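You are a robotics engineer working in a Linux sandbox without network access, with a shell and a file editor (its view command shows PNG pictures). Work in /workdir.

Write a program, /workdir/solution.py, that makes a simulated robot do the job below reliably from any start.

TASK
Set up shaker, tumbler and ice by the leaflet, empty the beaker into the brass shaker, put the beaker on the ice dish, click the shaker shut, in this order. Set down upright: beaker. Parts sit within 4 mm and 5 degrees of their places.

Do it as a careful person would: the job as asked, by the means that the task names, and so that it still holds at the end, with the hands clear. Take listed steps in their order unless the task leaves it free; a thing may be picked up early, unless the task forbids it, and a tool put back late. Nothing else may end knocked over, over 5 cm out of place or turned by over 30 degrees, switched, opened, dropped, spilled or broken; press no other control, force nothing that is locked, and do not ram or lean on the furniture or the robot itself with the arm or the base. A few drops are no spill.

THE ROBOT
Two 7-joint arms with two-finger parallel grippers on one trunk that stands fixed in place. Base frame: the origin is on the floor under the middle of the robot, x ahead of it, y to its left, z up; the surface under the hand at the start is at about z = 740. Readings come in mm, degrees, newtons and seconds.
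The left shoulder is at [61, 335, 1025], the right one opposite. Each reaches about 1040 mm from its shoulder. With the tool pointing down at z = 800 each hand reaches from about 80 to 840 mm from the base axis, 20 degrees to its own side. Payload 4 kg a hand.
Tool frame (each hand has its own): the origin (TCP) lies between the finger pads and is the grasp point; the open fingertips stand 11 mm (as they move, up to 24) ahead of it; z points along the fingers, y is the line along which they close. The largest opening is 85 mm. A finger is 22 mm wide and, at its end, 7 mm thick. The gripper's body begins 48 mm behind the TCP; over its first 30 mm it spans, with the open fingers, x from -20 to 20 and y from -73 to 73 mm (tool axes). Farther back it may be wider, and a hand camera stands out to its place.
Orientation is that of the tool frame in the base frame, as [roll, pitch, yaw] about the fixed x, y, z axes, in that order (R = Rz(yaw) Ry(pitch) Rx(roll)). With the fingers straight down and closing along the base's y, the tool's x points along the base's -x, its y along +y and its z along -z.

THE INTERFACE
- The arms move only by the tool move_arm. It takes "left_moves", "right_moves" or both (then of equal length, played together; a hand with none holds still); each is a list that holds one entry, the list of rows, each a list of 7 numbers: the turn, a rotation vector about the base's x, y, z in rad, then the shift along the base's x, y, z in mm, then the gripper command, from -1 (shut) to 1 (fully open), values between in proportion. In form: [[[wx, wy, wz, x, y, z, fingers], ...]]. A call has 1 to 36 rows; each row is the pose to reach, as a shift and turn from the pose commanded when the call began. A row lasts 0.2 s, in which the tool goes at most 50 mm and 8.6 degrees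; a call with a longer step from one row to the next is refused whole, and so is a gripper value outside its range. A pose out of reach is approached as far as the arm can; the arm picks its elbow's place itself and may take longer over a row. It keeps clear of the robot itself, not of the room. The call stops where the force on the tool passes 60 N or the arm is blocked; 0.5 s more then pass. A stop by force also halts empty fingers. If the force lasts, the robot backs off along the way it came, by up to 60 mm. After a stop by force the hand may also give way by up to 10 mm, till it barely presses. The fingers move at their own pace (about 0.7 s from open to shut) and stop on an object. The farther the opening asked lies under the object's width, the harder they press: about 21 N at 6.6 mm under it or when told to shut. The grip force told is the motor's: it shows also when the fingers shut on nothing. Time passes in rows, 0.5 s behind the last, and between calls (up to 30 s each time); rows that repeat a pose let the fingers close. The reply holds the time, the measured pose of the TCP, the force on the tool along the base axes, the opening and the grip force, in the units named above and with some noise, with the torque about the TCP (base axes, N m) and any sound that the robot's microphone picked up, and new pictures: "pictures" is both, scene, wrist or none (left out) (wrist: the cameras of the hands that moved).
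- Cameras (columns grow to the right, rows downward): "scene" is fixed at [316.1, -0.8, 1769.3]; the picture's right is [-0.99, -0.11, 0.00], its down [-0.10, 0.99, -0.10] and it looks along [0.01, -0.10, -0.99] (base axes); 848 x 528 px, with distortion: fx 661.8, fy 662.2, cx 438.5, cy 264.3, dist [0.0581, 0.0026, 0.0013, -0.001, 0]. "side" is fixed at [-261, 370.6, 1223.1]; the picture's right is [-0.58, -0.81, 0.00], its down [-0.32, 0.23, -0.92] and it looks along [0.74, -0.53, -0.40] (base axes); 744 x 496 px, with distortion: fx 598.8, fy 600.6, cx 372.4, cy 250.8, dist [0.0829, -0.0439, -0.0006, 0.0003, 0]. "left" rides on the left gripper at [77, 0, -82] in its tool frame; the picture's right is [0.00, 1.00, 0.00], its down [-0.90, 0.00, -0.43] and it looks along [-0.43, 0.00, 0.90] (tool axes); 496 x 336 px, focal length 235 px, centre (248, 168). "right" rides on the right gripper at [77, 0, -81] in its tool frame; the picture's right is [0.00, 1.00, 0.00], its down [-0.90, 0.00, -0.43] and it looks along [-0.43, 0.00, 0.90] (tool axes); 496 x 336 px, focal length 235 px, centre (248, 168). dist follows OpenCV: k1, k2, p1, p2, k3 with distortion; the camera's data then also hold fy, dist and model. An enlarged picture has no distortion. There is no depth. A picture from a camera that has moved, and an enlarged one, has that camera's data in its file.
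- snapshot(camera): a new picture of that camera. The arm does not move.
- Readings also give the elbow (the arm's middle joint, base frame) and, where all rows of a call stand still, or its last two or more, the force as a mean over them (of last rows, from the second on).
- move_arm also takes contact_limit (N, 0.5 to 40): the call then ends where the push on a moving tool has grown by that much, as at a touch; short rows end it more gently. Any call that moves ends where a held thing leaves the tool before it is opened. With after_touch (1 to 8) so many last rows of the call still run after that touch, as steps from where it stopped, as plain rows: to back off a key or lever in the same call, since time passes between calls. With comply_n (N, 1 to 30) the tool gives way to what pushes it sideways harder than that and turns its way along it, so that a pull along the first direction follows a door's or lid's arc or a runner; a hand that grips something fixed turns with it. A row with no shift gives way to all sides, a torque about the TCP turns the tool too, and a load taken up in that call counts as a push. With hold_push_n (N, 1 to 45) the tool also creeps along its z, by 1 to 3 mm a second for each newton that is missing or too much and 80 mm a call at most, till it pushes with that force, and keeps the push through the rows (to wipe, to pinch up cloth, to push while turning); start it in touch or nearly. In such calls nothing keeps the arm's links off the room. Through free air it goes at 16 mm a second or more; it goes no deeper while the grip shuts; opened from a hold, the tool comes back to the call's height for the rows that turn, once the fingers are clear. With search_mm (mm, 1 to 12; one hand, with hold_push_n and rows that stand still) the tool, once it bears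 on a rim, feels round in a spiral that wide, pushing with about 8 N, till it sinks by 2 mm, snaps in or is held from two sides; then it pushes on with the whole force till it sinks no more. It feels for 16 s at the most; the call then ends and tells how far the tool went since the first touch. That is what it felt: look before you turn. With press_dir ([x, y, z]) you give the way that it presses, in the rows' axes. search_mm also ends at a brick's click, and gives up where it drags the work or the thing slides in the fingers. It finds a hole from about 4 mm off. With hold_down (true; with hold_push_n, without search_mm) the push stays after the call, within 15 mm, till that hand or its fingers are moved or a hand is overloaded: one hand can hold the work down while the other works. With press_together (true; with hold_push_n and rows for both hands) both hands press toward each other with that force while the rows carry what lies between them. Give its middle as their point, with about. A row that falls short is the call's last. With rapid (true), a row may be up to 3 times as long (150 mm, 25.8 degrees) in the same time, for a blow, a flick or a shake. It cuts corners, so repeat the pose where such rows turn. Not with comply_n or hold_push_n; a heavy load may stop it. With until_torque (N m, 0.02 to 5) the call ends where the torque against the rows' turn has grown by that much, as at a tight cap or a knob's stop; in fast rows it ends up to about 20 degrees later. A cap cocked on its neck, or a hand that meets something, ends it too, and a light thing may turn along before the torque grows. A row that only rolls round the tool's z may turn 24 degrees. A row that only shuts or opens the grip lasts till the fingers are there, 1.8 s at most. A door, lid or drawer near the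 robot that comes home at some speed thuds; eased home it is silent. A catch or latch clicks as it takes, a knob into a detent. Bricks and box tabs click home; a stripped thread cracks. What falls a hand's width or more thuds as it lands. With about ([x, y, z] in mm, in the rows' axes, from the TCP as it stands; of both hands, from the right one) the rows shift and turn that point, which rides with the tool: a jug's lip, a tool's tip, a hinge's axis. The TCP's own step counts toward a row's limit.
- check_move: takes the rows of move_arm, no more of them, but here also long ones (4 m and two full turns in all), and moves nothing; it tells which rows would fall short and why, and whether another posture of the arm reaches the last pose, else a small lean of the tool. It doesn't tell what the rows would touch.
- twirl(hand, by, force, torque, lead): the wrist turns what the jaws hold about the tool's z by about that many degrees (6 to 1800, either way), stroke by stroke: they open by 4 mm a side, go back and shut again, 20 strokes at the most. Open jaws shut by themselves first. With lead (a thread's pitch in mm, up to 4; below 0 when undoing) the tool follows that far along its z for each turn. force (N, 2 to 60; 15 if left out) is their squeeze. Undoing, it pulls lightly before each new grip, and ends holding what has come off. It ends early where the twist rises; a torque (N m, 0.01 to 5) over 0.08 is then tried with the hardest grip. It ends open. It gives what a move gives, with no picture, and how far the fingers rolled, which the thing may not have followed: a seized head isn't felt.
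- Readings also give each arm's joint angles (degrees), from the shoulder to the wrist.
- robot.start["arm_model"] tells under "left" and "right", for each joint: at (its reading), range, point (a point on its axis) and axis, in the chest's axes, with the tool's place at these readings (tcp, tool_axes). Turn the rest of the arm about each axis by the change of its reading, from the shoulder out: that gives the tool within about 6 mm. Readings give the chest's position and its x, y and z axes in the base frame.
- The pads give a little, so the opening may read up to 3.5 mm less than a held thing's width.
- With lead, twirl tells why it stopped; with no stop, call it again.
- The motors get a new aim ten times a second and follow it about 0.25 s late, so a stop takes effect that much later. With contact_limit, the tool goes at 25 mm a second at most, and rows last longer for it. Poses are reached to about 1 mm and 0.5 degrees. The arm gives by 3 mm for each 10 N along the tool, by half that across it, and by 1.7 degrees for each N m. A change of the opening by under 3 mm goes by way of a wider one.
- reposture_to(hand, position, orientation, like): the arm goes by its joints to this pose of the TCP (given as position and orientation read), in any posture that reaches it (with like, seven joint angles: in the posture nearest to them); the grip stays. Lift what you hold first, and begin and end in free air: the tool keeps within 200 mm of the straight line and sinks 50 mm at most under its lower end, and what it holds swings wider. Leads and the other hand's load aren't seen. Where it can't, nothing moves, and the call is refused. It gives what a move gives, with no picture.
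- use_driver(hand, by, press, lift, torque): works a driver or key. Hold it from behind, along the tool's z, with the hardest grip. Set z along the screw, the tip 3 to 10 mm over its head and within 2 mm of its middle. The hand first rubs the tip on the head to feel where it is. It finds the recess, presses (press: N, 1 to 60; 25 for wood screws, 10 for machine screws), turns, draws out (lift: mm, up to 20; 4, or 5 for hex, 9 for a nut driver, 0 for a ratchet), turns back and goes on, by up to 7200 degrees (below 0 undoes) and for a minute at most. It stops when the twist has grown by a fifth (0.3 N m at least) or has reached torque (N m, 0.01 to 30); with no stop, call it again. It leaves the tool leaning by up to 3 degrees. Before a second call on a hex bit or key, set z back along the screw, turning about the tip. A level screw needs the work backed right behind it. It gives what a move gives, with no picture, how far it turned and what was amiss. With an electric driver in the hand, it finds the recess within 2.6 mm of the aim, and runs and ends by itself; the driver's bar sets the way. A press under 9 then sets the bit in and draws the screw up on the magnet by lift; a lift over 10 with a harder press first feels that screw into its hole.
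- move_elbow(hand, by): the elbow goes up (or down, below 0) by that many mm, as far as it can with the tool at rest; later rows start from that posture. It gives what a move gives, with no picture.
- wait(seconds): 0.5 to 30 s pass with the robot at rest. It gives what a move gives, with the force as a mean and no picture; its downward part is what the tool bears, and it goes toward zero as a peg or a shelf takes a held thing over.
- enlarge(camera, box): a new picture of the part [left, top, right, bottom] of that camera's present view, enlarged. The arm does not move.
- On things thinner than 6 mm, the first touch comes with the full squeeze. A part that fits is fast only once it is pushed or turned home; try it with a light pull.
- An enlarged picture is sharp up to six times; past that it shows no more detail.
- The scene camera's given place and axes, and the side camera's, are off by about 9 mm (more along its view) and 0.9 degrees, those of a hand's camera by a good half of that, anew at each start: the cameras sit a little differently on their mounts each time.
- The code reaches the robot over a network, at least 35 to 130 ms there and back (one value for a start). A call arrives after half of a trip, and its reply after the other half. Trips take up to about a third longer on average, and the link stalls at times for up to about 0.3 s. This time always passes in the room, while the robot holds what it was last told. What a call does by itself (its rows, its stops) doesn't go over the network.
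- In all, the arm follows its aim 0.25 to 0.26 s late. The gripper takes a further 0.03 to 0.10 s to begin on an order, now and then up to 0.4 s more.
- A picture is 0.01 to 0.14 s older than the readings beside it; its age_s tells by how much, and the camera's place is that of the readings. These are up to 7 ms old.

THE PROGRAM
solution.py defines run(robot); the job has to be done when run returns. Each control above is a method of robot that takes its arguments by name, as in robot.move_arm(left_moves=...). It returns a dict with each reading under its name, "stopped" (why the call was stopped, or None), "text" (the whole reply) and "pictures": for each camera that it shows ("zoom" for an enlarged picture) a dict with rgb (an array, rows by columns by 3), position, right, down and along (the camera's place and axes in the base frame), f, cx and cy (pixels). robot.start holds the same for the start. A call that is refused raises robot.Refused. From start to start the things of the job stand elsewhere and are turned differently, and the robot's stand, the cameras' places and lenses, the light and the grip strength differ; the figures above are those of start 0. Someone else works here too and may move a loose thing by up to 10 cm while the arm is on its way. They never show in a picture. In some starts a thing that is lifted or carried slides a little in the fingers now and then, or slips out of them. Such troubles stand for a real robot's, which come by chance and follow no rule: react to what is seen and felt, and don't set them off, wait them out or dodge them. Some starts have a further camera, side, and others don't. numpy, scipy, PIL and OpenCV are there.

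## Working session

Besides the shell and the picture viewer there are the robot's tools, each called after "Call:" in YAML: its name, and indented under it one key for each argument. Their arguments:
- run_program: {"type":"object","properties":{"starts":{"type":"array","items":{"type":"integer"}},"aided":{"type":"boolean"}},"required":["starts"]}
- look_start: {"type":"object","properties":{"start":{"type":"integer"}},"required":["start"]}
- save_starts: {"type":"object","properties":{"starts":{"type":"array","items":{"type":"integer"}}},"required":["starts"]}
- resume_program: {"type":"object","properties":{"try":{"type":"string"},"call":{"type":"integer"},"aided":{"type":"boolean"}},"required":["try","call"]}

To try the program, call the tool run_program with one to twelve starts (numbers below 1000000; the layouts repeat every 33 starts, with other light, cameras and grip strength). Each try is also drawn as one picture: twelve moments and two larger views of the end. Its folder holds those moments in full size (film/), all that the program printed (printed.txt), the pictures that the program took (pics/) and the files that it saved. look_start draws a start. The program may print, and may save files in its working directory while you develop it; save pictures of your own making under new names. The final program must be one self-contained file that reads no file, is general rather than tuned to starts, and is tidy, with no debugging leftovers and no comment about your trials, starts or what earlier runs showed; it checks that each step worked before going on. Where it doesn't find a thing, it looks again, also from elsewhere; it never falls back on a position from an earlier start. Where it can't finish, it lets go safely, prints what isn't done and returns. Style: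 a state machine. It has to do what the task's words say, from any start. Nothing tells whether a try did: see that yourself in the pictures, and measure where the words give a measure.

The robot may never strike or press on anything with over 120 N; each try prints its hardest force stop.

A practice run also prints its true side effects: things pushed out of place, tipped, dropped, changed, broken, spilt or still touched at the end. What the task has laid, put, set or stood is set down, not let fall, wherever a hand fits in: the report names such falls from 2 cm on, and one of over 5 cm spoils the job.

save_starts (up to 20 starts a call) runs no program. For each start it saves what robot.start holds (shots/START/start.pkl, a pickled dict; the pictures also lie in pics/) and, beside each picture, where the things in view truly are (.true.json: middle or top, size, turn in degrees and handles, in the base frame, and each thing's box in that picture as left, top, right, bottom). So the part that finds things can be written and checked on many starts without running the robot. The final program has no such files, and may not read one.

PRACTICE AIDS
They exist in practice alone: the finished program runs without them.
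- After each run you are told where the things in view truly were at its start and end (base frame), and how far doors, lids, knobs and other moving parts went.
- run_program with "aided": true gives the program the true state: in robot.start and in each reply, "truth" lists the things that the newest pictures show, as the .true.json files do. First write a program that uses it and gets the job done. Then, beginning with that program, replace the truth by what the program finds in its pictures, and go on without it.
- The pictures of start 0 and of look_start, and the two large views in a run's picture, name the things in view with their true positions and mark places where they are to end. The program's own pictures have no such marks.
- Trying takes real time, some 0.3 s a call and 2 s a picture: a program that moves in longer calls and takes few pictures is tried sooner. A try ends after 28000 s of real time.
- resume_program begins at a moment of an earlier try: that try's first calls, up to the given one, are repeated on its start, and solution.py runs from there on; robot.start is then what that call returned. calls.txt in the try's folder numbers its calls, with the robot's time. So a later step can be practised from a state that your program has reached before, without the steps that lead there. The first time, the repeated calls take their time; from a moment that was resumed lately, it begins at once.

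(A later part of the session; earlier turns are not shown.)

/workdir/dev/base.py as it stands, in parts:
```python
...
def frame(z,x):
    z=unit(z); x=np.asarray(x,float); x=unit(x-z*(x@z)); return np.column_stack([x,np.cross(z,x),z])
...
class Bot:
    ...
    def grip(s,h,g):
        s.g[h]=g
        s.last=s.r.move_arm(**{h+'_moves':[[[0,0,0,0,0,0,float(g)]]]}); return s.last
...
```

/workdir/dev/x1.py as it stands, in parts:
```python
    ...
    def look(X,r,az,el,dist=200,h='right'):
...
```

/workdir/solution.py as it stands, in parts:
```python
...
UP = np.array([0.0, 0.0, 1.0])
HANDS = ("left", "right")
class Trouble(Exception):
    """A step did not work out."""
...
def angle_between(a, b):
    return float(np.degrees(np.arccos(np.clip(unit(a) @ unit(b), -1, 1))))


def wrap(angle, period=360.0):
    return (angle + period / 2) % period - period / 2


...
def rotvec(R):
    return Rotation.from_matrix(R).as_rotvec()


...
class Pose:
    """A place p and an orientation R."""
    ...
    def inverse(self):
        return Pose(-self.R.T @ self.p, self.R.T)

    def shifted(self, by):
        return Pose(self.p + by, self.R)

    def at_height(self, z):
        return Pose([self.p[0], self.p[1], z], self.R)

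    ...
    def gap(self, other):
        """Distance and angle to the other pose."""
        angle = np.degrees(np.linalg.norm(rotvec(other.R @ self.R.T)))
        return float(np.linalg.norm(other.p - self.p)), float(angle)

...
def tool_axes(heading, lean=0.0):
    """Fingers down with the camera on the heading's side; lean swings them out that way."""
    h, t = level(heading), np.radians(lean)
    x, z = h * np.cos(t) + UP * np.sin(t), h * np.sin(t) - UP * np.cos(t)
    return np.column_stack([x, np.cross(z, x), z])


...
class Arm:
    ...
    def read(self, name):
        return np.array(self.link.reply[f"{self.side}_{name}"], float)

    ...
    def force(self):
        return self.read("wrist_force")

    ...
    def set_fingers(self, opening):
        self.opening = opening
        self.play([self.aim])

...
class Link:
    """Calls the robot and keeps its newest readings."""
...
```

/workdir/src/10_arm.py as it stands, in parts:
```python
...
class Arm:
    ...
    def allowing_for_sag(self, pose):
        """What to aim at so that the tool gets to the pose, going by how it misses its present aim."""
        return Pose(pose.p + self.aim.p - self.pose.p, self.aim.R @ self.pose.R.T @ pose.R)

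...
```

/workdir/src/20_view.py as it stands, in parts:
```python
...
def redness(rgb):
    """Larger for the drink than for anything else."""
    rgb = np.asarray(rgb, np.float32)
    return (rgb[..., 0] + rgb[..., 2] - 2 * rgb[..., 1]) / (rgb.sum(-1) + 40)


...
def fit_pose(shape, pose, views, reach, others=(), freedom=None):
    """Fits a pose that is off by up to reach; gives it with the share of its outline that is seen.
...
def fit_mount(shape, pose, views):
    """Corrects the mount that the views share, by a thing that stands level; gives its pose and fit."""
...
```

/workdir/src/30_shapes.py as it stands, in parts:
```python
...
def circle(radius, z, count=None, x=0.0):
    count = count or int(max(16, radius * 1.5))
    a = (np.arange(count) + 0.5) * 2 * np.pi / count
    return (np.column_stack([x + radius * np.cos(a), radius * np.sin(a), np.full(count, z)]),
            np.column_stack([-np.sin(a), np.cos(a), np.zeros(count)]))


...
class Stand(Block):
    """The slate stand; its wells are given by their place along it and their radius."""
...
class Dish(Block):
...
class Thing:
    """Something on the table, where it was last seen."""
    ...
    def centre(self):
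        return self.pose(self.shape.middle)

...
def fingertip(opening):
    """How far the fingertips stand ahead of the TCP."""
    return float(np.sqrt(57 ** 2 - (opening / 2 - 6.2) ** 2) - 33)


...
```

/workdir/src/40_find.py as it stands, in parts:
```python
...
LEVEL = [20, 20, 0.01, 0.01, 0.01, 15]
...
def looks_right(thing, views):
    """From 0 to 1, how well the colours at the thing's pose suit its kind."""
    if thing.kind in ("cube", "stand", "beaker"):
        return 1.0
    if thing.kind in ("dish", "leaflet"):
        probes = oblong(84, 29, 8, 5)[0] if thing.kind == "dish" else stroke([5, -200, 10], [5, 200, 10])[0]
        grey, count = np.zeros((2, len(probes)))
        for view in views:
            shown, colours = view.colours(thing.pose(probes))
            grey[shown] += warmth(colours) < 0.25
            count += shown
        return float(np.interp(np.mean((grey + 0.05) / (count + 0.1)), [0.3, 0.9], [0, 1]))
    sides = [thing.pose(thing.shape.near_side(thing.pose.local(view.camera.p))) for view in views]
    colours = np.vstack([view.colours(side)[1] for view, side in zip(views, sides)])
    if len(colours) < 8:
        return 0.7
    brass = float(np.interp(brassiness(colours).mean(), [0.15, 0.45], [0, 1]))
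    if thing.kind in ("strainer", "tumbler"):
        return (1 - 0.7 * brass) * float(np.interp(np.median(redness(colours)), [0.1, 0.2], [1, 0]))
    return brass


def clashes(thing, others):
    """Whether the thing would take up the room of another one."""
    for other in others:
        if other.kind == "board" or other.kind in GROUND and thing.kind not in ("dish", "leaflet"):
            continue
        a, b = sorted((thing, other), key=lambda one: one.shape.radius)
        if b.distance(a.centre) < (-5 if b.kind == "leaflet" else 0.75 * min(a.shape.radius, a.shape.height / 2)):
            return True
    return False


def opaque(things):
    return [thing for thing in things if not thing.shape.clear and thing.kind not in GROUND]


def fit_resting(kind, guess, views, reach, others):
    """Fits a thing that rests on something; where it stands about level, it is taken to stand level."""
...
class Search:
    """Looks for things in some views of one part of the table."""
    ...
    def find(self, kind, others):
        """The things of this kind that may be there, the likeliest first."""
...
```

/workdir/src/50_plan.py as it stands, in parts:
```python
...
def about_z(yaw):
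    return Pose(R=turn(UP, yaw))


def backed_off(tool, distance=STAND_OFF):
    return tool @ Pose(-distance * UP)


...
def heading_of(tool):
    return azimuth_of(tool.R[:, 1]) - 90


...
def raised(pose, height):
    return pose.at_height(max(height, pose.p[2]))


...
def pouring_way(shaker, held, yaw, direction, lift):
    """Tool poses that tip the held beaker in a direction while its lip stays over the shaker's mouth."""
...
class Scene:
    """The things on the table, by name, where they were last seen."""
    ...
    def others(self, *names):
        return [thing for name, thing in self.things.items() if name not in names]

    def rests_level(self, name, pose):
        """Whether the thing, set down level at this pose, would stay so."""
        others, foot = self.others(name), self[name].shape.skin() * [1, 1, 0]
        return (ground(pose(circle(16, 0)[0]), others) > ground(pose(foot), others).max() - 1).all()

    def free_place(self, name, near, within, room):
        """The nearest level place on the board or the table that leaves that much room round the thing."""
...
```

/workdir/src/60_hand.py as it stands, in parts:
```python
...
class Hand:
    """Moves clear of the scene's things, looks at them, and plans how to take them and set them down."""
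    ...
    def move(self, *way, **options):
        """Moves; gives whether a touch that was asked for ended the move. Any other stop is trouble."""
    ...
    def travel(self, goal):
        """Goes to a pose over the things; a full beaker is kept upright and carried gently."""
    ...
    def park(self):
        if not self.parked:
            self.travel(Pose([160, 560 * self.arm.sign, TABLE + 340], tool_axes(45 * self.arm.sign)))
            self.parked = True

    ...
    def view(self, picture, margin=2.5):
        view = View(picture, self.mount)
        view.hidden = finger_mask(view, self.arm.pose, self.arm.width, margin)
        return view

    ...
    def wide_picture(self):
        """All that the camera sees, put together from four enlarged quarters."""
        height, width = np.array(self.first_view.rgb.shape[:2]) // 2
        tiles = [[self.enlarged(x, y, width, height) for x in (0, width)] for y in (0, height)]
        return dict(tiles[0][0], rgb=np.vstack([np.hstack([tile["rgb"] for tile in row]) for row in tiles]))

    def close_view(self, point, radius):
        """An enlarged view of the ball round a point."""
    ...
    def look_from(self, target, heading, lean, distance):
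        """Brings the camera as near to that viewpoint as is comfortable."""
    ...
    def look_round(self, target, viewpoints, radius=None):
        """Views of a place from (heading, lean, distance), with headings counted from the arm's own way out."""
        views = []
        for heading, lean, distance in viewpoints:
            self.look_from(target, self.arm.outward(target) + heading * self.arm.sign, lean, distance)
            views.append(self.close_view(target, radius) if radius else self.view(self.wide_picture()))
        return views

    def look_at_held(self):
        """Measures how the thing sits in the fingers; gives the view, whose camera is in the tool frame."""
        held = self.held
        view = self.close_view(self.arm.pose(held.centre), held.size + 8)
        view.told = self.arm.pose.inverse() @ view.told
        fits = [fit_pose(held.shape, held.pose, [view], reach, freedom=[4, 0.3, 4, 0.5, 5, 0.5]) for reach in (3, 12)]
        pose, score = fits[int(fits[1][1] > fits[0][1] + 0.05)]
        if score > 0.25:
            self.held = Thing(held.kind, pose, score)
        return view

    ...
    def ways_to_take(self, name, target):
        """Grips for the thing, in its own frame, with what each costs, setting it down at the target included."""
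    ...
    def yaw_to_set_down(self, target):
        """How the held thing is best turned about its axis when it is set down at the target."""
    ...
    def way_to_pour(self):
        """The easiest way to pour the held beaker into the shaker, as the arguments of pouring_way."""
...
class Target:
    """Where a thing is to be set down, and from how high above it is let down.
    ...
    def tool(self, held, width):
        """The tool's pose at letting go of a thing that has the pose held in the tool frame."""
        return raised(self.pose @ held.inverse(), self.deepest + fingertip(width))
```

```bash
cd /workdir && cat > src/70_job.py <<'EOF'
# ---------------------------------------------------------------- the job

class Step:
    """Putting a thing of some kind on or in a base; the seat is where its foot belongs in the base's frame.

    It is let down from lift above. The fingertips go at most depth below a vessel's rim,
    and a part that clicks home is pushed with up to that force.
    """

    def __init__(self, words, kind, base, seat, lift=35.0, depth=None, push=0.0):
        self.words, self.kind, self.base, self.seat = words, kind, base, Pose(seat)
        self.lift, self.depth, self.push = lift, depth, push


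STEPS = (
    Step("the shaker in the large well", "shaker", "stand", [Stand.WELLS["shaker"][0], 0, Stand.FLOOR]),
    Step("the tumbler in the small well", "tumbler", "stand", [Stand.WELLS["tumbler"][0], 0, Stand.FLOOR]),
    Step("the first cube in the shaker", "cube", "shaker", [0, 0, 3.5], lift=80, depth=35),
    Step("the second cube in the shaker", "cube", "shaker", [0, 0, 40.5], lift=80, depth=35),
    Step("the third cube in the tumbler", "cube", "tumbler", [0, 0, 8], lift=45, depth=0),
    Step("the ice dish lying level", "dish", "board", [0, 0, 0], lift=25),
    Step("the beaker emptied into the shaker and stood on the dish", "beaker", "dish", [0, 0, Dish.FLOOR], lift=30),
    Step("the strainer in the shaker", "strainer", "shaker", [0, 0, 110.5]),
    Step("the lid clicked on", "lid", "shaker", [0, 0, 109], lift=48, push=19),
    Step("the cap clicked on", "cap", "lid", [0, 0, 40], lift=38, push=13),
)
CUBES = ("cube 1", "cube 2", "cube 3")
NAMES = ("leaflet", "dish", "shaker", "beaker", "lid", "strainer", "tumbler", "cap") + CUBES
SURE = {"leaflet": 0.15}
TRIES = 7

# Viewpoints are (heading, lean, distance). Those over the table come after a place,
# given from the stand and out to the hand's own side.
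OVER_THE_TABLE = (((20, 310), 80, 15, 390), ((-50, 220), 0, 0, 390), ((100, 260), 0, 25, 400))
OVER_IT_AGAIN = (((-90, 340), 30, 10, 340), ((130, 340), 60, 25, 340), ((130, 110), -20, 25, 340), ((-90, 110), -40, 20, 340))
ROUND_THE_STAND = ((-80, 42, 300), (0, 32, 300), (80, 15, 300))
ROUND_A_PLACE = ((70, -5, 300), (0, 35, 300), (-70, 30, 300))
FROM_ABOVE = ((0, 11.3, 240),)
FROM_TWO_SIDES = ((40, 32, 230), (-50, 32, 230))


def kind_of(name):
    return name.split()[0]


class Job:
    """The state machine: each state is a method that returns the next state."""

    def __init__(self, robot):
        self.link, self.scene = Link(robot), Scene()
        self.left, self.right = (Hand(self.link, side, self.scene) for side in HANDS)
        self.hand = self.right
        self.steps, self.placed = list(STEPS), {}
        self.views, self.region, self.last_seen = [], None, None
        self.tries = self.looks = self.clicks = 0
        self.name = self.grip = self.target = self.yaw = self.origin = None
        self.setting_aside = False

    def run(self):
        state = self.survey
        while state:
            try:
                state = state()
            except (Trouble, self.link.robot.Refused) as trouble:
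                print(f"Trouble at '{state.__name__}': {trouble}")
                self.tries += 1
                state = self.recover if self.tries < TRIES else self.give_up

    @property
    def step(self):
        return self.steps[0]

    def use(self, hand):
        """Makes it the working hand, with the other one out of its way."""
        (self.right if hand is self.left else self.left).park()
        self.hand = hand
        return hand

    def nearer_hand(self, point):
        return self.use(self.left if point[1] > self.scene["stand"].pose.p[1] else self.right)

    # finding the things

    def set_stand(self, pose):
        """The board lies under the stand; till all things are found, room is left for them round it."""
        self.scene.things.update(stand=Thing("stand", pose), board=Thing("board", pose.at_height(TABLE)))
        self.scene.things["unseen"] = Thing("unseen", pose.at_height(TABLE))

    def over_the_table(self, hand, viewpoints):
        pictures, middle = [], self.scene["stand"].pose.p
        for (ahead, out), heading, lean, distance in viewpoints:
            hand.look_from(middle + [ahead, out * hand.arm.sign, 10], heading * hand.arm.sign, lean, distance)
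            pictures.append(hand.view(hand.wide_picture(), 7))
        return pictures

    def survey(self):
        """Looks over the table with each hand, and sets each hand's camera right by the stand."""
        known, self.views = self.views + [self.left.first_view, self.right.first_view], []
        self.set_stand(max(map(guess_stand, known), key=lambda guess: guess[0])[1])
        self.scene.things["leaflet"] = Thing("leaflet", Pose(self.scene["board"].pose.p + [200, 0, 0]))
        for hand in (self.right, self.left):
            self.use(hand)
            views = self.over_the_table(hand, OVER_THE_TABLE)
            views += hand.look_round(self.scene["stand"].centre, ROUND_THE_STAND)
            self.views += views
            self.set_stand(hand.calibrate(views, self.scene["stand"].pose))
        del self.scene.things["leaflet"]
        self.region = (self.scene["stand"].pose.p + [50, 0, 0], np.array([290, 480]))
        return self.take_stock

    def take_stock(self):
        """Finds in the newest views whatever is missing."""
        things, search = self.scene.things, Search(self.views, *self.region)
        things.pop("unseen", None)
        for name in NAMES:
            if name not in things and name != "cube 1":
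                pass
        missing = [name for name in NAMES if name not in things]
        for name in (name for name in missing if name not in CUBES):
            self.accept([name], search.find(name, self.scene.others()))
        cubes = [name for name in missing if name in CUBES]
        if cubes and len(cubes) == 3 and "dish" in things and self.looks == 0:
            search = Search(self.views, things["dish"].centre, 200)
        if cubes:
            self.accept(cubes, search.find("cube", self.scene.others()))
        if any(name not in things for name in NAMES):
            return self.look_again
        self.looks, self.last_seen = 0, None
        return self.examine_ice if len(cubes) == 3 else self.choose

    def accept(self, names, found):
        for name, thing in zip(names, found):
            if thing.score > SURE.get(name, 0.36) * (1 - 0.1 * self.looks):
                self.scene.things[name] = thing

    def look_again(self):
        """Takes new views: first round the place where a lost thing was, then over the whole table."""
        self.looks += 1
        if self.looks > 3:
            print("Not found:", ", ".join(name for name in NAMES if name not in self.scene.things))
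            return self.give_up
        self.set_stand(self.scene["stand"].pose)
        if self.last_seen is not None:
            place, self.last_seen = np.append(self.last_seen[:2], TABLE + 30), None
            self.views, self.region = self.nearer_hand(place).look_round(place, ROUND_A_PLACE), (place, 190)
            return self.take_stock
        viewpoints = OVER_IT_AGAIN if self.looks < 3 else OVER_THE_TABLE
        for hand in (self.hand, self.right if self.hand is self.left else self.left):
            self.views = self.views[-9:] + self.over_the_table(self.use(hand), viewpoints)
        self.region = (self.scene["stand"].pose.p + [50, 0, 0], np.array([290, 540]))
        return self.take_stock

    def examine_ice(self):
        """The clear cubes get a closer look."""
        centres = np.array([self.scene[name].centre for name in CUBES])
        middle = centres.mean(0)
        radius = np.linalg.norm(centres - middle, axis=1).max() + 30
        views = self.nearer_hand(middle).look_round(middle, ROUND_A_PLACE, radius) + self.views
        for name in CUBES:
            self.scene.things[name] = fit_resting("cube", self.scene[name].pose, views, 7, self.scene.others(name))
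        return self.choose

    def lose(self, name, near):
        self.scene.things.pop(name, None)
        self.last_seen = near
        return self.look_again

    # one step: choose, approach, grasp, (pour,) carry, let down, (push home,) release, check

    def target_for(self, step):
        """Where the step's thing is to go; None where it may stay as it is."""
        base = self.scene[step.base]
        if step.kind == "dish":
            dish = self.scene["dish"].pose
            if dish.tilt < 3 and self.scene.rests_level("dish", dish):
                return None
            place = self.scene.free_place("dish", dish, 42, 4)
            return place and Target(place, step.lift)
        if step.depth is None:
            return Target(base.pose @ step.seat, step.lift)
        inside = [name for name in self.placed if name in CUBES]
        return Target(base.pose @ step.seat, step.lift, base.pose.p[2] + base.shape.height - step.depth, [step.base] + inside)

    def choose(self):
        """Chooses the next thing, the hand and the grip."""
        if not self.steps:
            return self.finish
        self.target, self.setting_aside = self.target_for(self.step), False
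        if self.target is None:
            return self.next_step
        names = [name for name in NAMES if kind_of(name) == self.step.kind and name not in self.placed]
        ways = [(cost + 0.5 * (hand is not self.hand), name, hand, grip) for name in names
                for hand in (self.left, self.right) for cost, grip in hand.ways_to_take(name, self.target)]
        if not ways:
            self.name = names[0]
            raise Trouble(f"there is no room to take the {self.step.kind}")
        variety = np.random.default_rng(self.tries).uniform(0, 1.5 * max(0, self.tries - 1), len(ways))
        _, self.name, hand, self.grip = ways[int(np.argmin([way[0] for way in ways] + variety))]
        self.use(hand)
        return self.approach

    def approach(self):
        """Goes over the thing and makes sure that it is still there."""
        hand, thing = self.hand, self.scene[self.name]
        hand.arm.opening = HOLDS[thing.kind].opening
        hand.travel(backed_off(thing.pose @ self.grip))
        seen = hand.recognise(thing, self.scene.others(self.name))
        if seen is None:
            print(f"The {self.name} is not where it was.")
            self.tries += 0.5
            return self.lose(self.name, thing.centre) if self.tries < TRIES else self.give_up
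        self.scene.things[self.name] = seen
        return self.choose if seen.pose.gap(thing.pose)[0] > 4 else self.grasp

    def grasp(self):
        hand, arm, thing = self.hand, self.hand.arm, self.scene[self.name]
        pick = arm.allowing_for_sag(thing.pose @ self.grip)
        hand.move(backed_off(pick, STAND_OFF - 12), speed=60)
        if hand.move(pick, contact_limit=3) and arm.pose.gap(pick)[0] > 3:
            raise Trouble(f"the hand met something on the way to the {self.name}")
        arm.set_fingers(0)
        if abs(arm.width - HOLDS[thing.kind].width) > 5:
            raise Trouble(f"the fingers do not hold the {self.name} as they should")
        self.origin = self.scene.things.pop(self.name).pose
        hand.held = Thing(thing.kind, self.grip.inverse())
        hand.move(arm.aim.shifted(25 * UP), speed=50)
        return self.pour if thing.kind == "beaker" and self.scene.beaker_full else self.carry

    def pour(self):
        hand, shaker = self.hand, self.scene["shaker"]
        hand.look_at_held()
        choice = hand.way_to_pour()
        hand.travel(pouring_way(shaker, hand.held, *choice)[0])
        hand.look_at_held()
        way = pouring_way(shaker, hand.held, *choice)
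        try:
            hand.move(*way[:4], speed=80, spin=15, gently=True)
            hand.move(*way[4:], speed=50, spin=7, rest=10)
        finally:
            reached = int(np.argmin([hand.arm.pose.gap(pose)[1] for pose in way]))
            hand.move(*way[reached::-1], speed=120, spin=25, gently=True)
        if holds_drink(hand.look_at_held(), hand.held):
            raise Trouble("there is still drink in the beaker")
        self.scene.beaker_full = False
        return self.carry

    def setting_pose(self):
        held = self.hand.held
        return self.target.tool(held.pose @ about_z(self.yaw), HOLDS[held.kind].width)

    def carry(self):
        """Brings the thing over its target and measures how it sits in the fingers by now."""
        self.yaw = self.hand.yaw_to_set_down(self.target)
        self.hand.travel(self.setting_pose().shifted(self.target.lift * UP))
        self.hand.look_at_held()
        if self.target.entered and angle_between(self.setting_pose().axis, -UP) > 5:
            raise Trouble("the cube sits askew in the fingers")
        return self.let_down

    def let_down(self):
        hand, arm, target = self.hand, self.hand.arm, self.target
        self.clicks = self.link.clicks
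        hand.move(arm.allowing_for_sag(self.setting_pose()).shifted(target.lift * UP), speed=60, spin=20, rest=1)
        down = arm.allowing_for_sag(self.setting_pose())
        if not hand.move(down.shifted(12 * UP), contact_limit=3):
            hand.move(down.shifted((0 if target.entered else -8) * UP), speed=10, contact_limit=3)
        if arm.pose.p[2] - self.setting_pose().p[2] > 5:
            raise Trouble(f"the {self.name} caught on something above its place")
        if self.step.push and not self.setting_aside and self.link.clicks == self.clicks:
            hand.move(arm.aim.shifted(-11 * UP), speed=5, contact_limit=self.step.push)
            hand.move(arm.pose)
        return self.release

    def release(self):
        hand, arm, target = self.hand, self.hand.arm, self.target
        kind, hand.held = hand.held.kind, None
        self.scene.things[self.name] = Thing(kind, target.pose)
        arm.set_fingers(HOLDS[kind].width + 5 if target.entered else HOLDS[kind].opening)
        hand.move(backed_off(arm.aim), speed=70, rest=1)
        if self.setting_aside:
            return self.lose(self.name, target.pose.p)
        return self.push_home if self.step.push and self.link.clicks == self.clicks else self.check

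    def push_home(self):
        """Presses on the part's top with the fingertips."""
        hand, arm, thing = self.hand, self.hand.arm, self.scene[self.name]
        arm.set_fingers(32 if thing.kind == "lid" else 12)
        top = Pose(thing.pose.p + (thing.shape.height + fingertip(arm.opening)) * UP, tool_axes(heading_of(arm.aim)))
        hand.move(top.shifted(15 * UP), speed=60)
        hand.move(top.shifted(-16 * UP), speed=6, contact_limit=32)
        hand.move(top.shifted(50 * UP), speed=70)
        if self.link.clicks == self.clicks:
            raise Trouble(f"the {self.name} did not click")
        return self.check

    def check(self):
        """Looks whether the thing is at its place."""
        hand, target, thing = self.hand, self.target, self.scene[self.name]
        hand.arm.opening = FULL_OPENING
        views = hand.look_round(thing.centre, FROM_ABOVE if target.entered else FROM_TWO_SIDES, thing.size + 10)
        hiding = opaque(self.scene.others(self.name, self.step.base, *self.placed))
        flat, score = fit_pose(thing.shape, target.pose, views, 5, hiding, LEVEL)
        free, _ = fit_pose(thing.shape, flat, views, 3, hiding)
        self.report = (flat, score, free, _)
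        if not target.entered:
            self.scene.things[self.name] = Thing(thing.kind, Pose(flat.p, target.pose.R))
            if score < 0.25 or flat.gap(target.pose)[0] > 4.5 or free.tilt > 5:
                raise Trouble(f"the {self.name} is not at its place")
        self.placed[self.name] = self.step
        return self.next_step

    def next_step(self):
        print("Done:", self.steps.pop(0).words)
        self.tries = 0
        return self.choose

    # when something went wrong, and the end

    def recover(self):
        hand, arm = self.hand, self.hand.arm
        if self.region is None:
            return self.survey
        if hand.held and arm.width > HOLDS[hand.held.kind].width - 9:
            hand.move(arm.aim.shifted(40 * UP), speed=60)
            return self.carry if self.tries < 2 and not self.target.entered and hand.held.kind != "beaker" else self.set_aside
        near = arm.pose.p if hand.held else self.scene[self.name].centre if self.name in self.scene.things else None
        hand.held = None
        if self.name and arm.opening < 1:
            arm.set_fingers(HOLDS[kind_of(self.name)].opening)
        if arm.pose.p[2] < TABLE + 150:
            hand.move(backed_off(arm.aim), speed=70)
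        return self.look_again if near is None else self.lose(self.name, near)

    def set_aside(self):
        """Heads for a free, level place, to take the thing anew from there."""
        self.scene.things[self.name] = Thing(self.hand.held.kind, self.origin)
        place = self.scene.free_place(self.name, self.origin, 150, 30)
        del self.scene.things[self.name]
        self.target, self.setting_aside = Target(place or self.origin), True
        return self.carry

    def give_up(self):
        """Sets down what is held, wherever that can be done, and lets go."""
        hand = self.hand
        for attempt in (self.put_back, lambda: hand.move(hand.arm.aim.shifted(-250 * UP), contact_limit=4)):
            try:
                if hand.held:
                    attempt()
            except (Trouble, self.link.robot.Refused) as trouble:
                print(f"Trouble at setting down: {trouble}")
        if hand.held:
            hand.held = None
            hand.arm.set_fingers(FULL_OPENING)
            hand.arm.move(backed_off(hand.arm.aim), speed=70)
        return self.finish

    def put_back(self):
        for state in (self.set_aside, self.carry, self.let_down, self.release):
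            state()

    def finish(self):
        for hand in (self.hand, self.left, self.right):
            try:
                hand.park()
            except (Trouble, self.link.robot.Refused):
                hand.arm.move(raised(hand.arm.aim, TABLE + 320))
        print("Not done: " + "; ".join(step.words for step in self.steps) if self.steps else "The job is done.")


def run(robot):
    Job(robot).run()
EOF
python3 - <<'EOF'
s=open('/workdir/src/70_job.py').read()
s=s.replace('''        for name in NAMES:
            if name not in things and name != "cube 1":
                pass
''','')
open('/workdir/src/70_job.py','w').write(s)
s=open('/workdir/src/60_hand.py').read()
s=s.replace('''    def look_at_held(self):''','''    def calibrate(self, views, rough):
        """Sets the camera's mount right by views of the stand; gives the stand's pose."""
        fits = []
        for pose in (rough, rough @ about_z(180)):
            self.mount.p, self.mount.R = np.zeros(3), np.eye(3)
            fits.append((*fit_mount(SHAPES["stand"], pose, views), self.mount.p, self.mount.R))
        pose, score, self.mount.p, self.mount.R = max(fits, key=lambda fit: fit[1])
        if score < 0.4:
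            raise Trouble("the stand is not seen well")
        return pose

    def recognise(self, thing, others):
        """The thing as seen from here, if it is still about where it was."""
        views = [self.close_view(thing.centre, min(thing.size, 100) + 14)]
        pose, score = fit_pose(thing.shape, thing.pose, views, 5, opaque(others), LEVEL)
        seen = Thing(thing.kind, pose, score)
        self.last = seen
        return seen if score * looks_right(seen, views) > 0.28 else None

    def look_at_held(self):''')
s=s.replace("views.append(self.close_view(target, radius) if radius else self.view(self.wide_picture()))","views.append(self.close_view(target, radius) if radius else self.view(self.wide_picture(), 7))")
open('/workdir/src/60_hand.py','w').write(s)
s=open('/workdir/src/40_find.py').read()
s=s.replace('''def clashes(thing''','''def holds_drink(view, beaker):
    colours = view.colours(beaker.pose(np.vstack([circle(radius, 10, 12)[0] for radius in (6, 12, 18)])))[1]
    return len(colours) > 0 and np.median(redness(colours)) > 0.1


def clashes(thing''')
open('/workdir/src/40_find.py','w').write(s)
EOF
cat > dev/hook.py <<'EOF'


# ======== dev hook
import pickle, time, traceback
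np.set_printoptions(precision=1, suppress=True, linewidth=200)
_KIND={'brass shaker':'shaker','low tumbler':'tumbler','big ice cube':'cube','beaker':'beaker','ice dish':'dish','strainer insert':'strainer','domed shaker lid':'lid','shaker cap':'cap','slate stand':'stand','leaflet':'leaflet','shaker board':'board'}
_LOG=[]; _OUT=[]; _J=[None]; _TRUTH=[]
def _say(*a): _OUT.append(' '.join(str(x) for x in a))
class _Rec:
    def __init__(s,robot): s._r=robot; s.start=robot.start; s.Refused=robot.Refused
    def __getattr__(s,name):
        def f(**k):
            try: rep=getattr(s._r,name)(**k)
            except s.Refused as e:
                _LOG.append((name,k,str(e))); _say('   REFUSED',name,e); raise
            _LOG.append((name,k,{**rep,'pictures':{c:{a:b for a,b in p.items() if a!='rgb'} for c,p in (rep.get('pictures') or {}).items()}}))
            if rep.get('truth'): _TRUTH[:]=rep['truth']
            h=[l for l in rep.get('text','').splitlines() if 'heard' in l]
            st=rep.get('stopped')
            if name=='reposture_to': _say('   reposture',k['hand'])
            if name=='check_move' and 'every row is in reach' not in rep['text']: _say('   check:',rep['text'][:150].replace('\n',' '))
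            if h or st:
                side='left' if 'left_moves' in k else 'right'
                _say(f'   #{len(_LOG)}',(st or '')[:150].replace('the force on the tool changed by as much as was asked; the commanded pose now lies on the row','TOUCH')[:90],h,np.array(rep[side+'_position']),np.array(rep[side+'_wrist_force']),rep[side+'_grip_width'])
            return rep
        return f
def _err(kind,pose):
    c=pose(SHAPES[kind].middle); T=[t for t in _TRUTH if _KIND.get(t['name'])==kind]
    if not T: return f'{c} t{pose.tilt:.0f}'
    t=min(T,key=lambda t:np.linalg.norm(c-t['centre']))
    return f"err{c-t['centre']} t{pose.tilt:.0f}/{t['tilt']}"+(f" y{wrap(pose.yaw-t['yaw'],90):.0f}" if kind=='cube' else '')
def _wrap(cls,name,after):
    old=getattr(cls,name)
    def new(self,*a,**k):
        if cls is Job: _J[0]=self
        before=getattr(self,'held',None); r=None
        try:
            r=old(self,*a,**k); return r
        finally:
            try: after(self,r,before,*a)
            except Exception as e: _say('hook',name,repr(e))
    new.__name__=name; setattr(cls,name,new)
def _t(j): return f"[{j.link.reply.get('clock',0):.0f}s #{len(_LOG)}]"
def _stock(j,r,b):
    _say(_t(j),'stock',' | '.join(f'{n} {t.score:.2f} {t.centre.round()} t{t.pose.tilt:.0f}' for n,t in j.scene.things.items() if n not in j.placed and n not in('board','unseen')))
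_wrap(Job,'take_stock',_stock)
_wrap(Job,'examine_ice',lambda j,r,b:_say(_t(j),'ice',[(round(float(j.scene[n].score),2),_err('cube',j.scene[n].pose)) for n in CUBES]))
def _choose(j,r,b):
    if r==j.approach:
        p=j.scene[j.name].pose@j.grip; _say(_t(j),'choose',j.name,j.hand.arm.side,'grip',j.grip.p,f'head {heading_of(p):.0f} lean {angle_between(p.axis,-UP):.0f}')
_wrap(Job,'choose',_choose)
_wrap(Hand,'calibrate',lambda h,r,b,*a:_say('calib',h.arm.side,h.mount.p,np.degrees(rotvec(h.mount.R)),r and r.p,r and round(r.yaw,2)))
_wrap(Hand,'recognise',lambda h,r,b,t,o:_say(f'  #{len(_LOG)} hover',bool(r),f'{h.last.score:.2f}','moved',h.last.pose.p-t.pose.p,_err(t.kind,h.last.pose)))
_wrap(Hand,'look_at_held',lambda h,r,b:_say(f'  #{len(_LOG)} held {h.held.score:.2f} w{h.arm.width}','prior',_err(b.kind,h.arm.pose@b.pose),'fit',_err(b.kind,h.arm.pose@h.held.pose)))
_wrap(Hand,'way_to_pour',lambda h,r,b:_say('  pour',r))
_wrap(Job,'let_down',lambda j,r,b:_say(f'  #{len(_LOG)} down',j.hand.arm.pose.p-j.setting_pose().p,f'head {heading_of(j.hand.arm.pose):.0f}'))
def _check(j,r,b):
    flat,s,free,s2=j.report; k=kind_of(j.name)
    _say(_t(j),f' check {s:.2f} off',flat.p-j.target.pose.p,_err(k,flat),f'free {s2:.2f}',_err(k,free))
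_wrap(Job,'check',_check)
_print=print
def print(*a): _say(*a)
def run(robot):
    t0=time.time()
    try: Job(_Rec(robot)).run()
    except Exception: _say(traceback.format_exc())
    open('log.txt','w').write('\n'.join(_OUT)+'\n')
    pickle.dump({'start':{k:v for k,v in robot.start.items()},'log':_LOG},open('log.pkl','wb'))
    _print('\n'.join(l[:160] for l in _OUT if l.startswith(('Trouble','Not','The','Traceback')))[-600:], f'real {time.time()-t0:.0f}')
EOF
cat > build.sh <<'EOF'
#!/bin/sh
cd /workdir; cat src/*.py > solution.py
if [ "$1" = dev ]; then cat dev/hook.py >> solution.py; fi
python3 -c "import ast;ast.parse(open('solution.py').read())" && wc -l solution.py
EOF
chmod +x build.sh; ./build.sh dev; python3 -m pyflakes solution.py 2>&1 | head
```

```text
1888 solution.py
python3.13: No module named pyflakes
```

Call:
run_program:
  starts: [9,33]
  aided: true

```text
start 9: the program ran to its end; ended at 509 s after 298 calls; force stops 0; side effects: none; picture: runs/011_start9/film.png
truly, at the start (base frame, mm): brass shaker middle [463.0, 92.0, 809.0], turned 2.0 degrees; low tumbler middle [493.0, -240.0, 786.0], turned 171.0 degrees; big ice cube middle [355.0, 220.0, 772.0], turned -3.0 degrees; big ice cube middle [355.0, 158.0, 772.0], turned 4.0 degrees; big ice cube middle [355.0, 96.0, 772.0], turned -1.0 degrees; beaker middle [506.0, 235.0, 806.0], turned -52.0 degrees; ice dish middle [355.0, 158.0, 754.0], turned -90.0 degrees; strainer insert middle [371.0, -267.0, 763.0], turned -127.0 degrees; domed shaker lid middle [281.0, -141.0, 775.0], turned -81.0 degrees; shaker cap middle [388.0, -447.0, 752.0], turned 100.0 degrees; slate stand middle [418.0, -70.0, 760.0], turned -90.0 degrees; shaker board middle [418.0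, -70.0, 745.0], turned -90.0 degrees; leaflet middle [734.0, -1.0, 873.0], turned -72.0 degrees
truly, at the end (base frame, mm): brass shaker middle [420.0, -21.0, 817.0], turned 3.0 degrees; low tumbler middle [418.0, -123.0, 794.0], turned 172.0 degrees; big ice cube middle [417.0, -123.0, 784.0], turned 0.0 degrees; big ice cube middle [419.0, -17.0, 817.0], turned -1.0 degrees; big ice cube middle [418.0, -15.0, 780.0], turned 0.0 degrees; beaker middle [355.0, 155.0, 810.0], turned -51.0 degrees; ice dish middle [355.0, 158.0, 754.0], turned -90.0 degrees; strainer insert middle [420.0, -21.0, 882.0], turned -128.0 degrees; domed shaker lid middle [420.0, -21.0, 896.0], turned -83.0 degrees; shaker cap middle [420.0, -21.0, 919.0], turned 100.0 degrees
The job is done. real 521

start 33: the program ran to its end; ended at 511 s after 305 calls; force stops 6, the hardest at 82 N; side effects: none; picture: runs/011_start33/film.png
truly, at the start (base frame, mm): brass shaker middle [547.0, -8.0, 798.0], turned 24.0 degrees; low tumbler middle [433.0, -392.0, 786.0], turned -104.0 degrees; big ice cube middle [305.0, 170.0, 772.0], turned -3.0 degrees; big ice cube middle [305.0, 108.0, 772.0], turned 4.0 degrees; big ice cube middle [305.0, 46.0, 772.0], turned -1.0 degrees; beaker middle [454.0, 150.0, 806.0], turned -16.0 degrees; ice dish middle [305.0, 108.0, 754.0], turned -90.0 degrees; strainer insert middle [497.0, -149.0, 759.0], turned 28.0 degrees; domed shaker lid middle [316.0, -300.0, 779.0], turned -90.0 degrees; shaker cap middle [214.0, -158.0, 752.0], turned 29.0 degrees; slate stand middle [368.0, -120.0, 760.0], turned -90.0 degrees; shaker board middle [368.0, -120.0, 745.0], turned -90.0 degrees
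truly, at the end (base frame, mm): brass shaker middle [324.0, -299.0, 809.0], turned 125.0 degrees; low tumbler middle [369.0, -174.0, 794.0], turned -103.0 degrees; big ice cube middle [369.0, -174.0, 784.0], turned 0.0 degrees; big ice cube middle [332.0, -296.0, 809.0], turned 2.0 degrees; big ice cube middle [331.0, -298.0, 772.0], turned 1.0 degrees; beaker middle [302.0, 108.0, 810.0], turned -19.0 degrees; ice dish middle [305.0, 108.0, 754.0], turned -90.0 degrees; strainer insert middle [324.0, -299.0, 874.0], turned 29.0 degrees; domed shaker lid middle [324.0, -299.0, 888.0], turned -88.0 degrees; shaker cap middle [214.0, -158.0, 752.0], turned 29.0 degrees
 60 N (the readings are from after the stop); the commanded pose is 
Trouble at 'carry': stopped in row 7 (right hand): the force on the tool passed its limit at 60 N (the readings are from after the stop); the commanded pose is 
Trouble at 'carry': stopped in row 7 (right hand): the force on the tool passed its limit at 60 N (the readings are from after the stop); the commanded pose is 
Trouble at setting down: stopped in row 7 (right hand): the force on the tool passed its limit at 60 N (the readings are from after the stop); the commanded pos
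Not done: the lid clicked on; the cap clicked on real 534
```

```bash
cd /workdir && cut -c1-420 runs/011_start9/log.txt; echo; cut -c1-330 runs/011_start33/log.txt | sed -n '1,200p' | grep -v "^Done" | cut -c1-200 | tail -62
```

```text
   check: left hand would fall short: row 8, 9, 10 (row 8: joint 6, 7 at its end (1 is at the shoulder); short by 21.0 mm and 132.0 degrees; another posture of 
   reposture left
   check: right hand would fall short: row 7, 8, 9, 10 (row 7: joint 6, 7 at its end (1 is at the shoulder); short by 8.0 mm and 90.0 degrees; another posture o
   reposture right
calib right [3.9 2.2 3.9] [-0.2 -0.4  0.2] [418.2 -69.7 750. ] 90.08
   reposture right
calib left [ 0.9 -6.9 -4.8] [-0.4  0.4 -0.5] [418.1 -69.1 750. ] 90.08
[87s #81] stock stand 1.00 [418. -69. 760.] t0 | leaflet 0.60 [683. -26. 806.] t0 | dish 0.82 [356. 158. 755.] t0 | shaker 0.54 [463.  93. 809.] t0 | beaker 0.64 [506. 236. 805.] t0 | lid 0.57 [ 280. -141.  773.] t8 | strainer 0.67 [ 371. -267.  763.] t0 | tumbler 0.69 [ 493. -240.  785.] t0 | cap 0.55 [ 388. -447.  752.] t0 | cube 1 0.57 [355.  96. 773.] t0 | cube 2 0.49 [355. 220. 773.] t0 | cube 3 0.49 [355. 159. 
[116s #90] ice [(0.56, 'err[0.2 0.7 0.5] t0/0 y0'), (0.51, 'err[-0.1  0.7  0.5] t0/0 y-1'), (0.51, 'err[0.3 1.3 0.5] t0/0 y-1')]
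[122s #92] choose shaker right grip [ 4.3 -4.3 79.5] head -45 lean 60
  #95 hover True 0.46 moved [ 1.1 -1.9  0. ] err[ 1.1 -0.7  0. ] t0/0
  #102 held 0.56 w77.7 prior err[ 1.  -1.   0.1] t0/0 fit err[ 0.4 -0.4  0.2] t1/0
   #105 stopped in row 8 (right hand): TOUCH's line, as far along as t [] [424.1 -25.7 837.9] [-0.2 -0.5 -0.6] 77.7
  #105 down [1.4 0.2 0.6] head -45
   reposture right
[166s #114]  check 0.46 off [ 1.5 -0.5  0. ] err[-0.4  0.4 -0.2] t0/0 free 0.51 err[-2.2 -0.7  1.1] t2/0
Done: the shaker in the large well
[166s #114] choose tumbler right grip [ 0.  0. 47.] head -240 lean 0
  #117 hover True 0.72 moved [-0.5  0.5 -0. ] err[-0.2  0.6 -0.5] t0/0
  #124 held 0.69 w63.8 prior err[ 0.2  0.2 -1.6] t0/1 fit err[ 0.5 -0.2 -0. ] t0/1
   #127 stopped in row 8 (right hand): TOUCH's line, as far along as t [] [ 417.8 -122.6  804.2] [ 0.4  0.  -1.6] 63.8
  #127 down [-0.   0.2  1. ] head -240
   reposture right
[207s #136]  check 0.77 off [ 0.2 -0.1 -0. ] err[ 0.3 -0.2 -0.7] t0/0 free 0.80 err[ 0.3 -0.3 -1.2] t1/0
Done: the tumbler in the small well
[207s #136] choose cube 1 right grip [ 0.  0. 47.] head -91 lean 0
  #139 hover True 0.75 moved [ 0.4 -1.1  0. ] err[ 0.5 -0.4  0.5] t0/0 y-0
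  #146 held 0.73 w36.7 prior err[-0.5 -0.7  0.4] t0/0 y0 fit err[ 0.1 -1.4 -1.1] t1/0 y0
  #149 down [ 0.3  1.2 -0.8] head -90
[234s #154]  check 0.60 off [-0.1  3.9  0. ] err[-0.5  0.3 -0.2] t0/0 y0 free 0.65 err[ 0.2 -1.   6.4] t4/0 y0
Done: the first cube in the shaker
[239s #156] choose cube 3 left grip [ 0.  0. 47.] head -267 lean 0
  #159 hover True 0.61 moved [-0.2 -1.3 -0. ] err[0.1 0.  0.5] t0/0 y1
  #166 held 0.71 w36.4 prior err[-0.5 -1.4  2.5] t0/0 y-0 fit err[-0.6  0.3 -1.8] t1/0 y-0
  #169 down [0.9 0.4 1.7] head -270
[266s #174]  check 0.63 off [1.2 3.5 0. ] err[ 0.7  0.9 -0.2] t0/0 y1 free 0.74 err[1.1 1.4 7. ] t3/0 y1
Done: the second cube in the shaker
[266s #174] choose cube 2 left grip [ 0.  0. 47.] head 86 lean 0
  #177 hover True 0.65 moved [ 0.  -0.9 -0. ] err[-0.1 -0.1  0.5] t0/0 y0
  #184 held 0.78 w36.6 prior err[-0.2 -0.4 -1.3] t0/0 y-0 fit err[-0.4 -0.2  0.4] t2/0 y-0
  #187 down [-1.   0.1 -1. ] head -270
[291s #192]  check 0.63 off [-1.3  0.1  0. ] err[0.1 0.9 0.3] t0/0 y0 free 0.69 err[ 0.1 -0.5  8.3] t5/0 y1
Done: the third cube in the tumbler
Done: the ice dish lying level
[291s #192] choose beaker left grip [ 0.  0. 62.] head 75 lean 65
  #195 hover True 0.73 moved [ 1.   0.3 -0. ] err[ 0.5  1.1 -0.5] t0/0
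  #200 held 0.70 w54.7 prior err[ 0.2  1.8 -2.9] t0/0 fit err[ 0.4  0.3 -1.5] t1/0
  pour (5.00020470444008, -10, 28)
  #204 held 0.69 w54.7 prior err[ 0.4  0.9 -1.1] t1/1 fit err[-0.   1.4 -1.8] t1/1
  #209 held 0.73 w54.7 prior err[ 0.2  1.  -2. ] t0/0 fit err[ 0.2  1.4 -1.7] t0/0
  #212 held 0.72 w54.7 prior err[ 0.5  1.8 -1.8] t0/0 fit err[ 0.   1.5 -1.6] t0/0
   #215 stopped in row 9 (left hand): TOUCH's line, as far along as th [] [355.8 157.  814. ] [0.1 0.1 0.6] 54.7
  #215 down [-0.5 -1.9 -0.9] head 75
   reposture left
   reposture left
[378s #225]  check 0.70 off [-0.6 -2.2 -0. ] err[ 0.1  0.8 -0.5] t0/0 free 0.75 err[ 0.2  0.7 -1.6] t0/0
Done: the beaker emptied into the shaker and stood on the dish
[384s #227] choose strainer right grip [ 0.  0. 35.] head -165 lean 0
  #230 hover True 0.69 moved [-0.5 -0.4 -0. ] err[-0.1 -0.1  0.5] t0/0
  #237 held 0.70 w15.6 prior err[-0.7 -0.7  0.2] t0/0 fit err[ 0.  -0.4  0.3] t0/0
   #240 stopped in row 9 (right hand): TOUCH's line, as far along as t [] [419.2 -21.7 903.3] [-0.4  0.3  0.7] 15.6
  #240 down [0.4 0.2 0.1] head -165
   reposture right
[421s #249]  check 0.75 off [1.2 0.3 0. ] err[ 0.7 -0.3 -0.2] t0/0 free 0.76 err[ 0.7 -0.4 -0. ] t0/0
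Done: the strainer in the shaker
[421s #249] choose lid right grip [ 0.  0. 62.] head -105 lean 8
  #252 hover True 0.57 moved [ 0.9 -0.7 -0. ] err[ 0.3 -0.7 -2.3] t8/8
  #259 held 0.61 w39.2 prior err[-0.4 -1.9 -1.8] t0/0 fit err[ 0.2 -0.8 -2.1] t0/0
   #262 stopped in row 9 (right hand): TOUCH's line, as far along as t [] [419.  -23.1 929.3] [ 0.1 -0.9 -0.1] 39.2
   #263 stopped in row 12 (right hand): TOUCH's line, as far along as  ['heard: snap'] [419.1 -22.8 928.1] [ 0.1 -0.6  0.3] 39.2
  #264 down [ 0.3  0.  -1. ] head -105
   reposture right
[466s #273]  check 0.47 off [ 0.5  0.2 -0. ] err[ 0.1 -0.4 -0.2] t0/0 free 0.60 err[ 0.3  0.1 -2.2] t0/0
Done: the lid clicked on
[466s #273] choose cap right grip [ 0.  0. 32.] head -105 lean 0
  #276 hover True 0.54 moved [ 0.1 -0.6 -0. ] err[ 0.5 -0.9  0. ] t0/0
  #283 held 0.70 w46.6 prior err[0.2 0.4 0.3] t0/1 fit err[-0.4 -2.7 -2.8] t0/1
   #286 stopped in row 10 (right hand): TOUCH's line, as far along as  [] [420.4 -18.3 941.8] [ 0.3 -0.8  0.5] 46.6
   #287  ['heard: snap'] [420.9 -17.7 938.1] [-1.5 -2.6 12. ] 46.6
  #288 down [ 0.   1.2 -3.6] head -105
[504s #296]  check 0.51 off [ 0.7  0.7 -0. ] err[ 0.8  0.3 -0.2] t0/0 free 0.55 err[ 0.7  0.6 -1.7] t1/0
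Done: the cap clicked on
The job is done.

  #157 held 0.66 w36.9 prior err[-0.1 -1.3 -1.8] t0/1 y0 fit err[-0.1 -2.3 -1.9] t1/1 y0
  #160 down [ 0.8 -0.8 -0.6] head -90
[255s #165]  check 0.75 off [ 1.8 -0.7  0. ] err[ 0.1 -1.3 -0.2] t0/0 y0 free 0.64 err[ 1.3 -1.   6.2] t4/0 y0
[255s #165] choose cube 1 right grip [ 0.  0. 47.] head -85 lean 0
  #168 hover True 0.59 moved [ 0.4 -3.3  0. ] err[ 1.1 -2.  -2.5] t0/0 y-0
  #175 held 0.70 w36.7 prior err[-0.2 -2.1  0.2] t0/1 y0 fit err[ 0.5 -0.7 -0.7] t1/1 y0
  #178 down [-1.5 -1.2 -1.8] head -90
[280s #183]  check 0.65 off [-1.  -1.5  0. ] err[ 3.3 -1.2 -0.2] t0/0 y-2 free 0.61 err[ 0.2  1.7 10.8] t11/0 y-2
[280s #183] choose cube 3 right grip [ 0.  0. 47.] head -94 lean 0
  #186 hover True 0.47 moved [ 0.3 -2.1  0. ] err[ 1.1 -2.2 -3. ] t0/0 y1
  #193 held 0.74 w36.7 prior err[ 0.1 -2.4 -4.2] t0/0 y0 fit err[ 0.7 -1.1 -1. ] t3/0 y0
  #196 down [ 1.8  1.3 -0.8] head -90
[303s #201]  check 0.45 off [-0.2 -1.2  0. ] err[ 1.7 -0.4  0.3] t0/0 y0 free 0.56 err[4.3 0.2 9.9] t9/0 y0
   reposture right
[316s #204] choose beaker left grip [ 0.  0. 62.] head 60 lean 65
  #207 hover True 0.69 moved [ 0.9  1.5 -0. ] err[ 1.1  1.9 -0.5] t0/0
  #212 held 0.72 w55.0 prior err[2.8 3.9 1.6] t0/0 fit err[ 0.9  1.3 -1.7] t0/0
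  pour (0.00029004070975702234, -30, 28)
  #216 held 0.75 w55.0 prior err[ 0.3  1.9 -1.5] t0/0 fit err[ 0.7  2.3 -1.2] t0/0
  #221 held 0.74 w55.0 prior err[ 0.7  2.3 -1. ] t0/0 fit err[ 0.2  2.  -1.1] t1/0
  #224 held 0.76 w55.0 prior err[ 0.4  2.  -1.3] t3/3 fit err[ 0.5  1.7 -1.7] t3/3
   #227 stopped in row 8 (left hand): TOUCH's line, as far along as th [] [304.3 110.8 819.2] [-0.1  0.   0.6] 55.0
  #227 down [-1.6 -0.4  2.7] head 60
   reposture left
   reposture left
[402s #237]  check 0.59 off [-0.2 -0.7  0. ] err[ 2.1 -0.3 -3.5] t3/0 free 0.76 err[ 0.1  0.1 -1.5] t0/0
[408s #239] choose strainer right grip [ 0.  0. 35.] head -180 lean 10
  #242 hover True 0.61 moved [-1.3 -0.6  0. ] err[ 0.1 -0.7 -0.3] t10/10
  #249 held 0.64 w15.3 prior err[-1.4  0.2 -2.6] t1/0 fit err[ 0.3 -0.2 -0.5] t0/0
   #252 stopped in row 8 (right hand): TOUCH's line, as far along as t [] [367.5 -71.9 901.6] [-0.4 -1.6 -1.2] 15.3
  #252 down [-0.8  0.4  0.4] head -180
   reposture right
[444s #261]  check 0.73 off [-0.2 -0.3  0. ] err[ 1.1 -0.9 -0.2] t0/0 free 0.74 err[ 1.  -0.9  0. ] t0/0
[444s #261] choose lid right grip [ 0.  0. 62.] head -150 lean 0
  #264 hover True 0.45 moved [-0.6 -0.1 -0. ] err[ 0.5 -0.5 -0. ] t0/0
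  #271 held 0.57 w39.9 prior err[0.3 0.2 1.5] t0/0 fit err[-1.  -1.4 -2.1] t2/0
   #274 stopped in row 9 (right hand): TOUCH's line, as far along as t [] [371.5 -71.6 932.8] [-1.7 -0.6  0.6] 39.9
   #275  ['heard: snap'] [372.  -71.  930.6] [-2.6 -3.  17.2] 39.9
  #275 down [-0.7 -0.6 -1.7] head -150
Trouble at 'let_down': the arm fell short
Trouble at 'recover': the arm fell short
   reposture right
   #280 stopped in row 7 (right hand): the force on the tool passed its limit at 82 N (the reading [] [ 330.3 -296.6  920. ] [ 0.  -0.7  0. ] 39.4
Trouble at 'carry': stopped in row 7 (right hand): the force on the tool passed its limit at 82 N (the readings are from after the stop); the commanded pose is now the measured one
   reposture right
   #284 stopped in row 7 (right hand): the force on the tool passed its limit at 66 N (the reading [] [ 329.2 -298.5  920.1] [-0.6 -1.  -2.6] 39.4
Trouble at 'carry': stopped in row 7 (right hand): the force on the tool passed its limit at 66 N (the readings are from after the stop); the commanded pose is now the measured one
   reposture right
   #288 stopped in row 7 (right hand): the force on the tool passed its limit at 60 N (the reading [] [ 324.9 -296.5  920.6] [-0.7  0.1 -2. ] 39.4
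Trouble at 'carry': stopped in row 7 (right hand): the force on the tool passed its limit at 60 N (the readings are from after the stop); the commanded pose is now the measured one
   reposture right
   #292 stopped in row 7 (right hand): the force on the tool passed its limit at 60 N (the reading [] [ 326.5 -299.3  920.3] [-1.3  0.3 -3.1] 39.4
Trouble at 'carry': stopped in row 7 (right hand): the force on the tool passed its limit at 60 N (the readings are from after the stop); the commanded pose is now the measured one
   reposture right
   #296 stopped in row 7 (right hand): the force on the tool passed its limit at 60 N (the reading [] [ 328.3 -299.2  920.2] [-1.3 -0.1 -3.7] 39.4
Trouble at 'carry': stopped in row 7 (right hand): the force on the tool passed its limit at 60 N (the readings are from after the stop); the commanded pose is now the measured one
   reposture right
   #299 stopped in row 7 (right hand): the force on the tool passed its limit at 60 N (the reading [] [ 326.9 -297.9  920.1] [ 0.   0.  -3.9] 39.4
Trouble at setting down: stopped in row 7 (right hand): the force on the tool passed its limit at 60 N (the readings are from after the stop); the commanded pose is now the measured one
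   #300 stopped in row 1 (right hand): TOUCH's line, as far along as t [] [ 326.7 -298.   920.2] [ 0.3 -0.7 -5.8] 39.4
   reposture right
Not done: the lid clicked on; the cap clicked on
```

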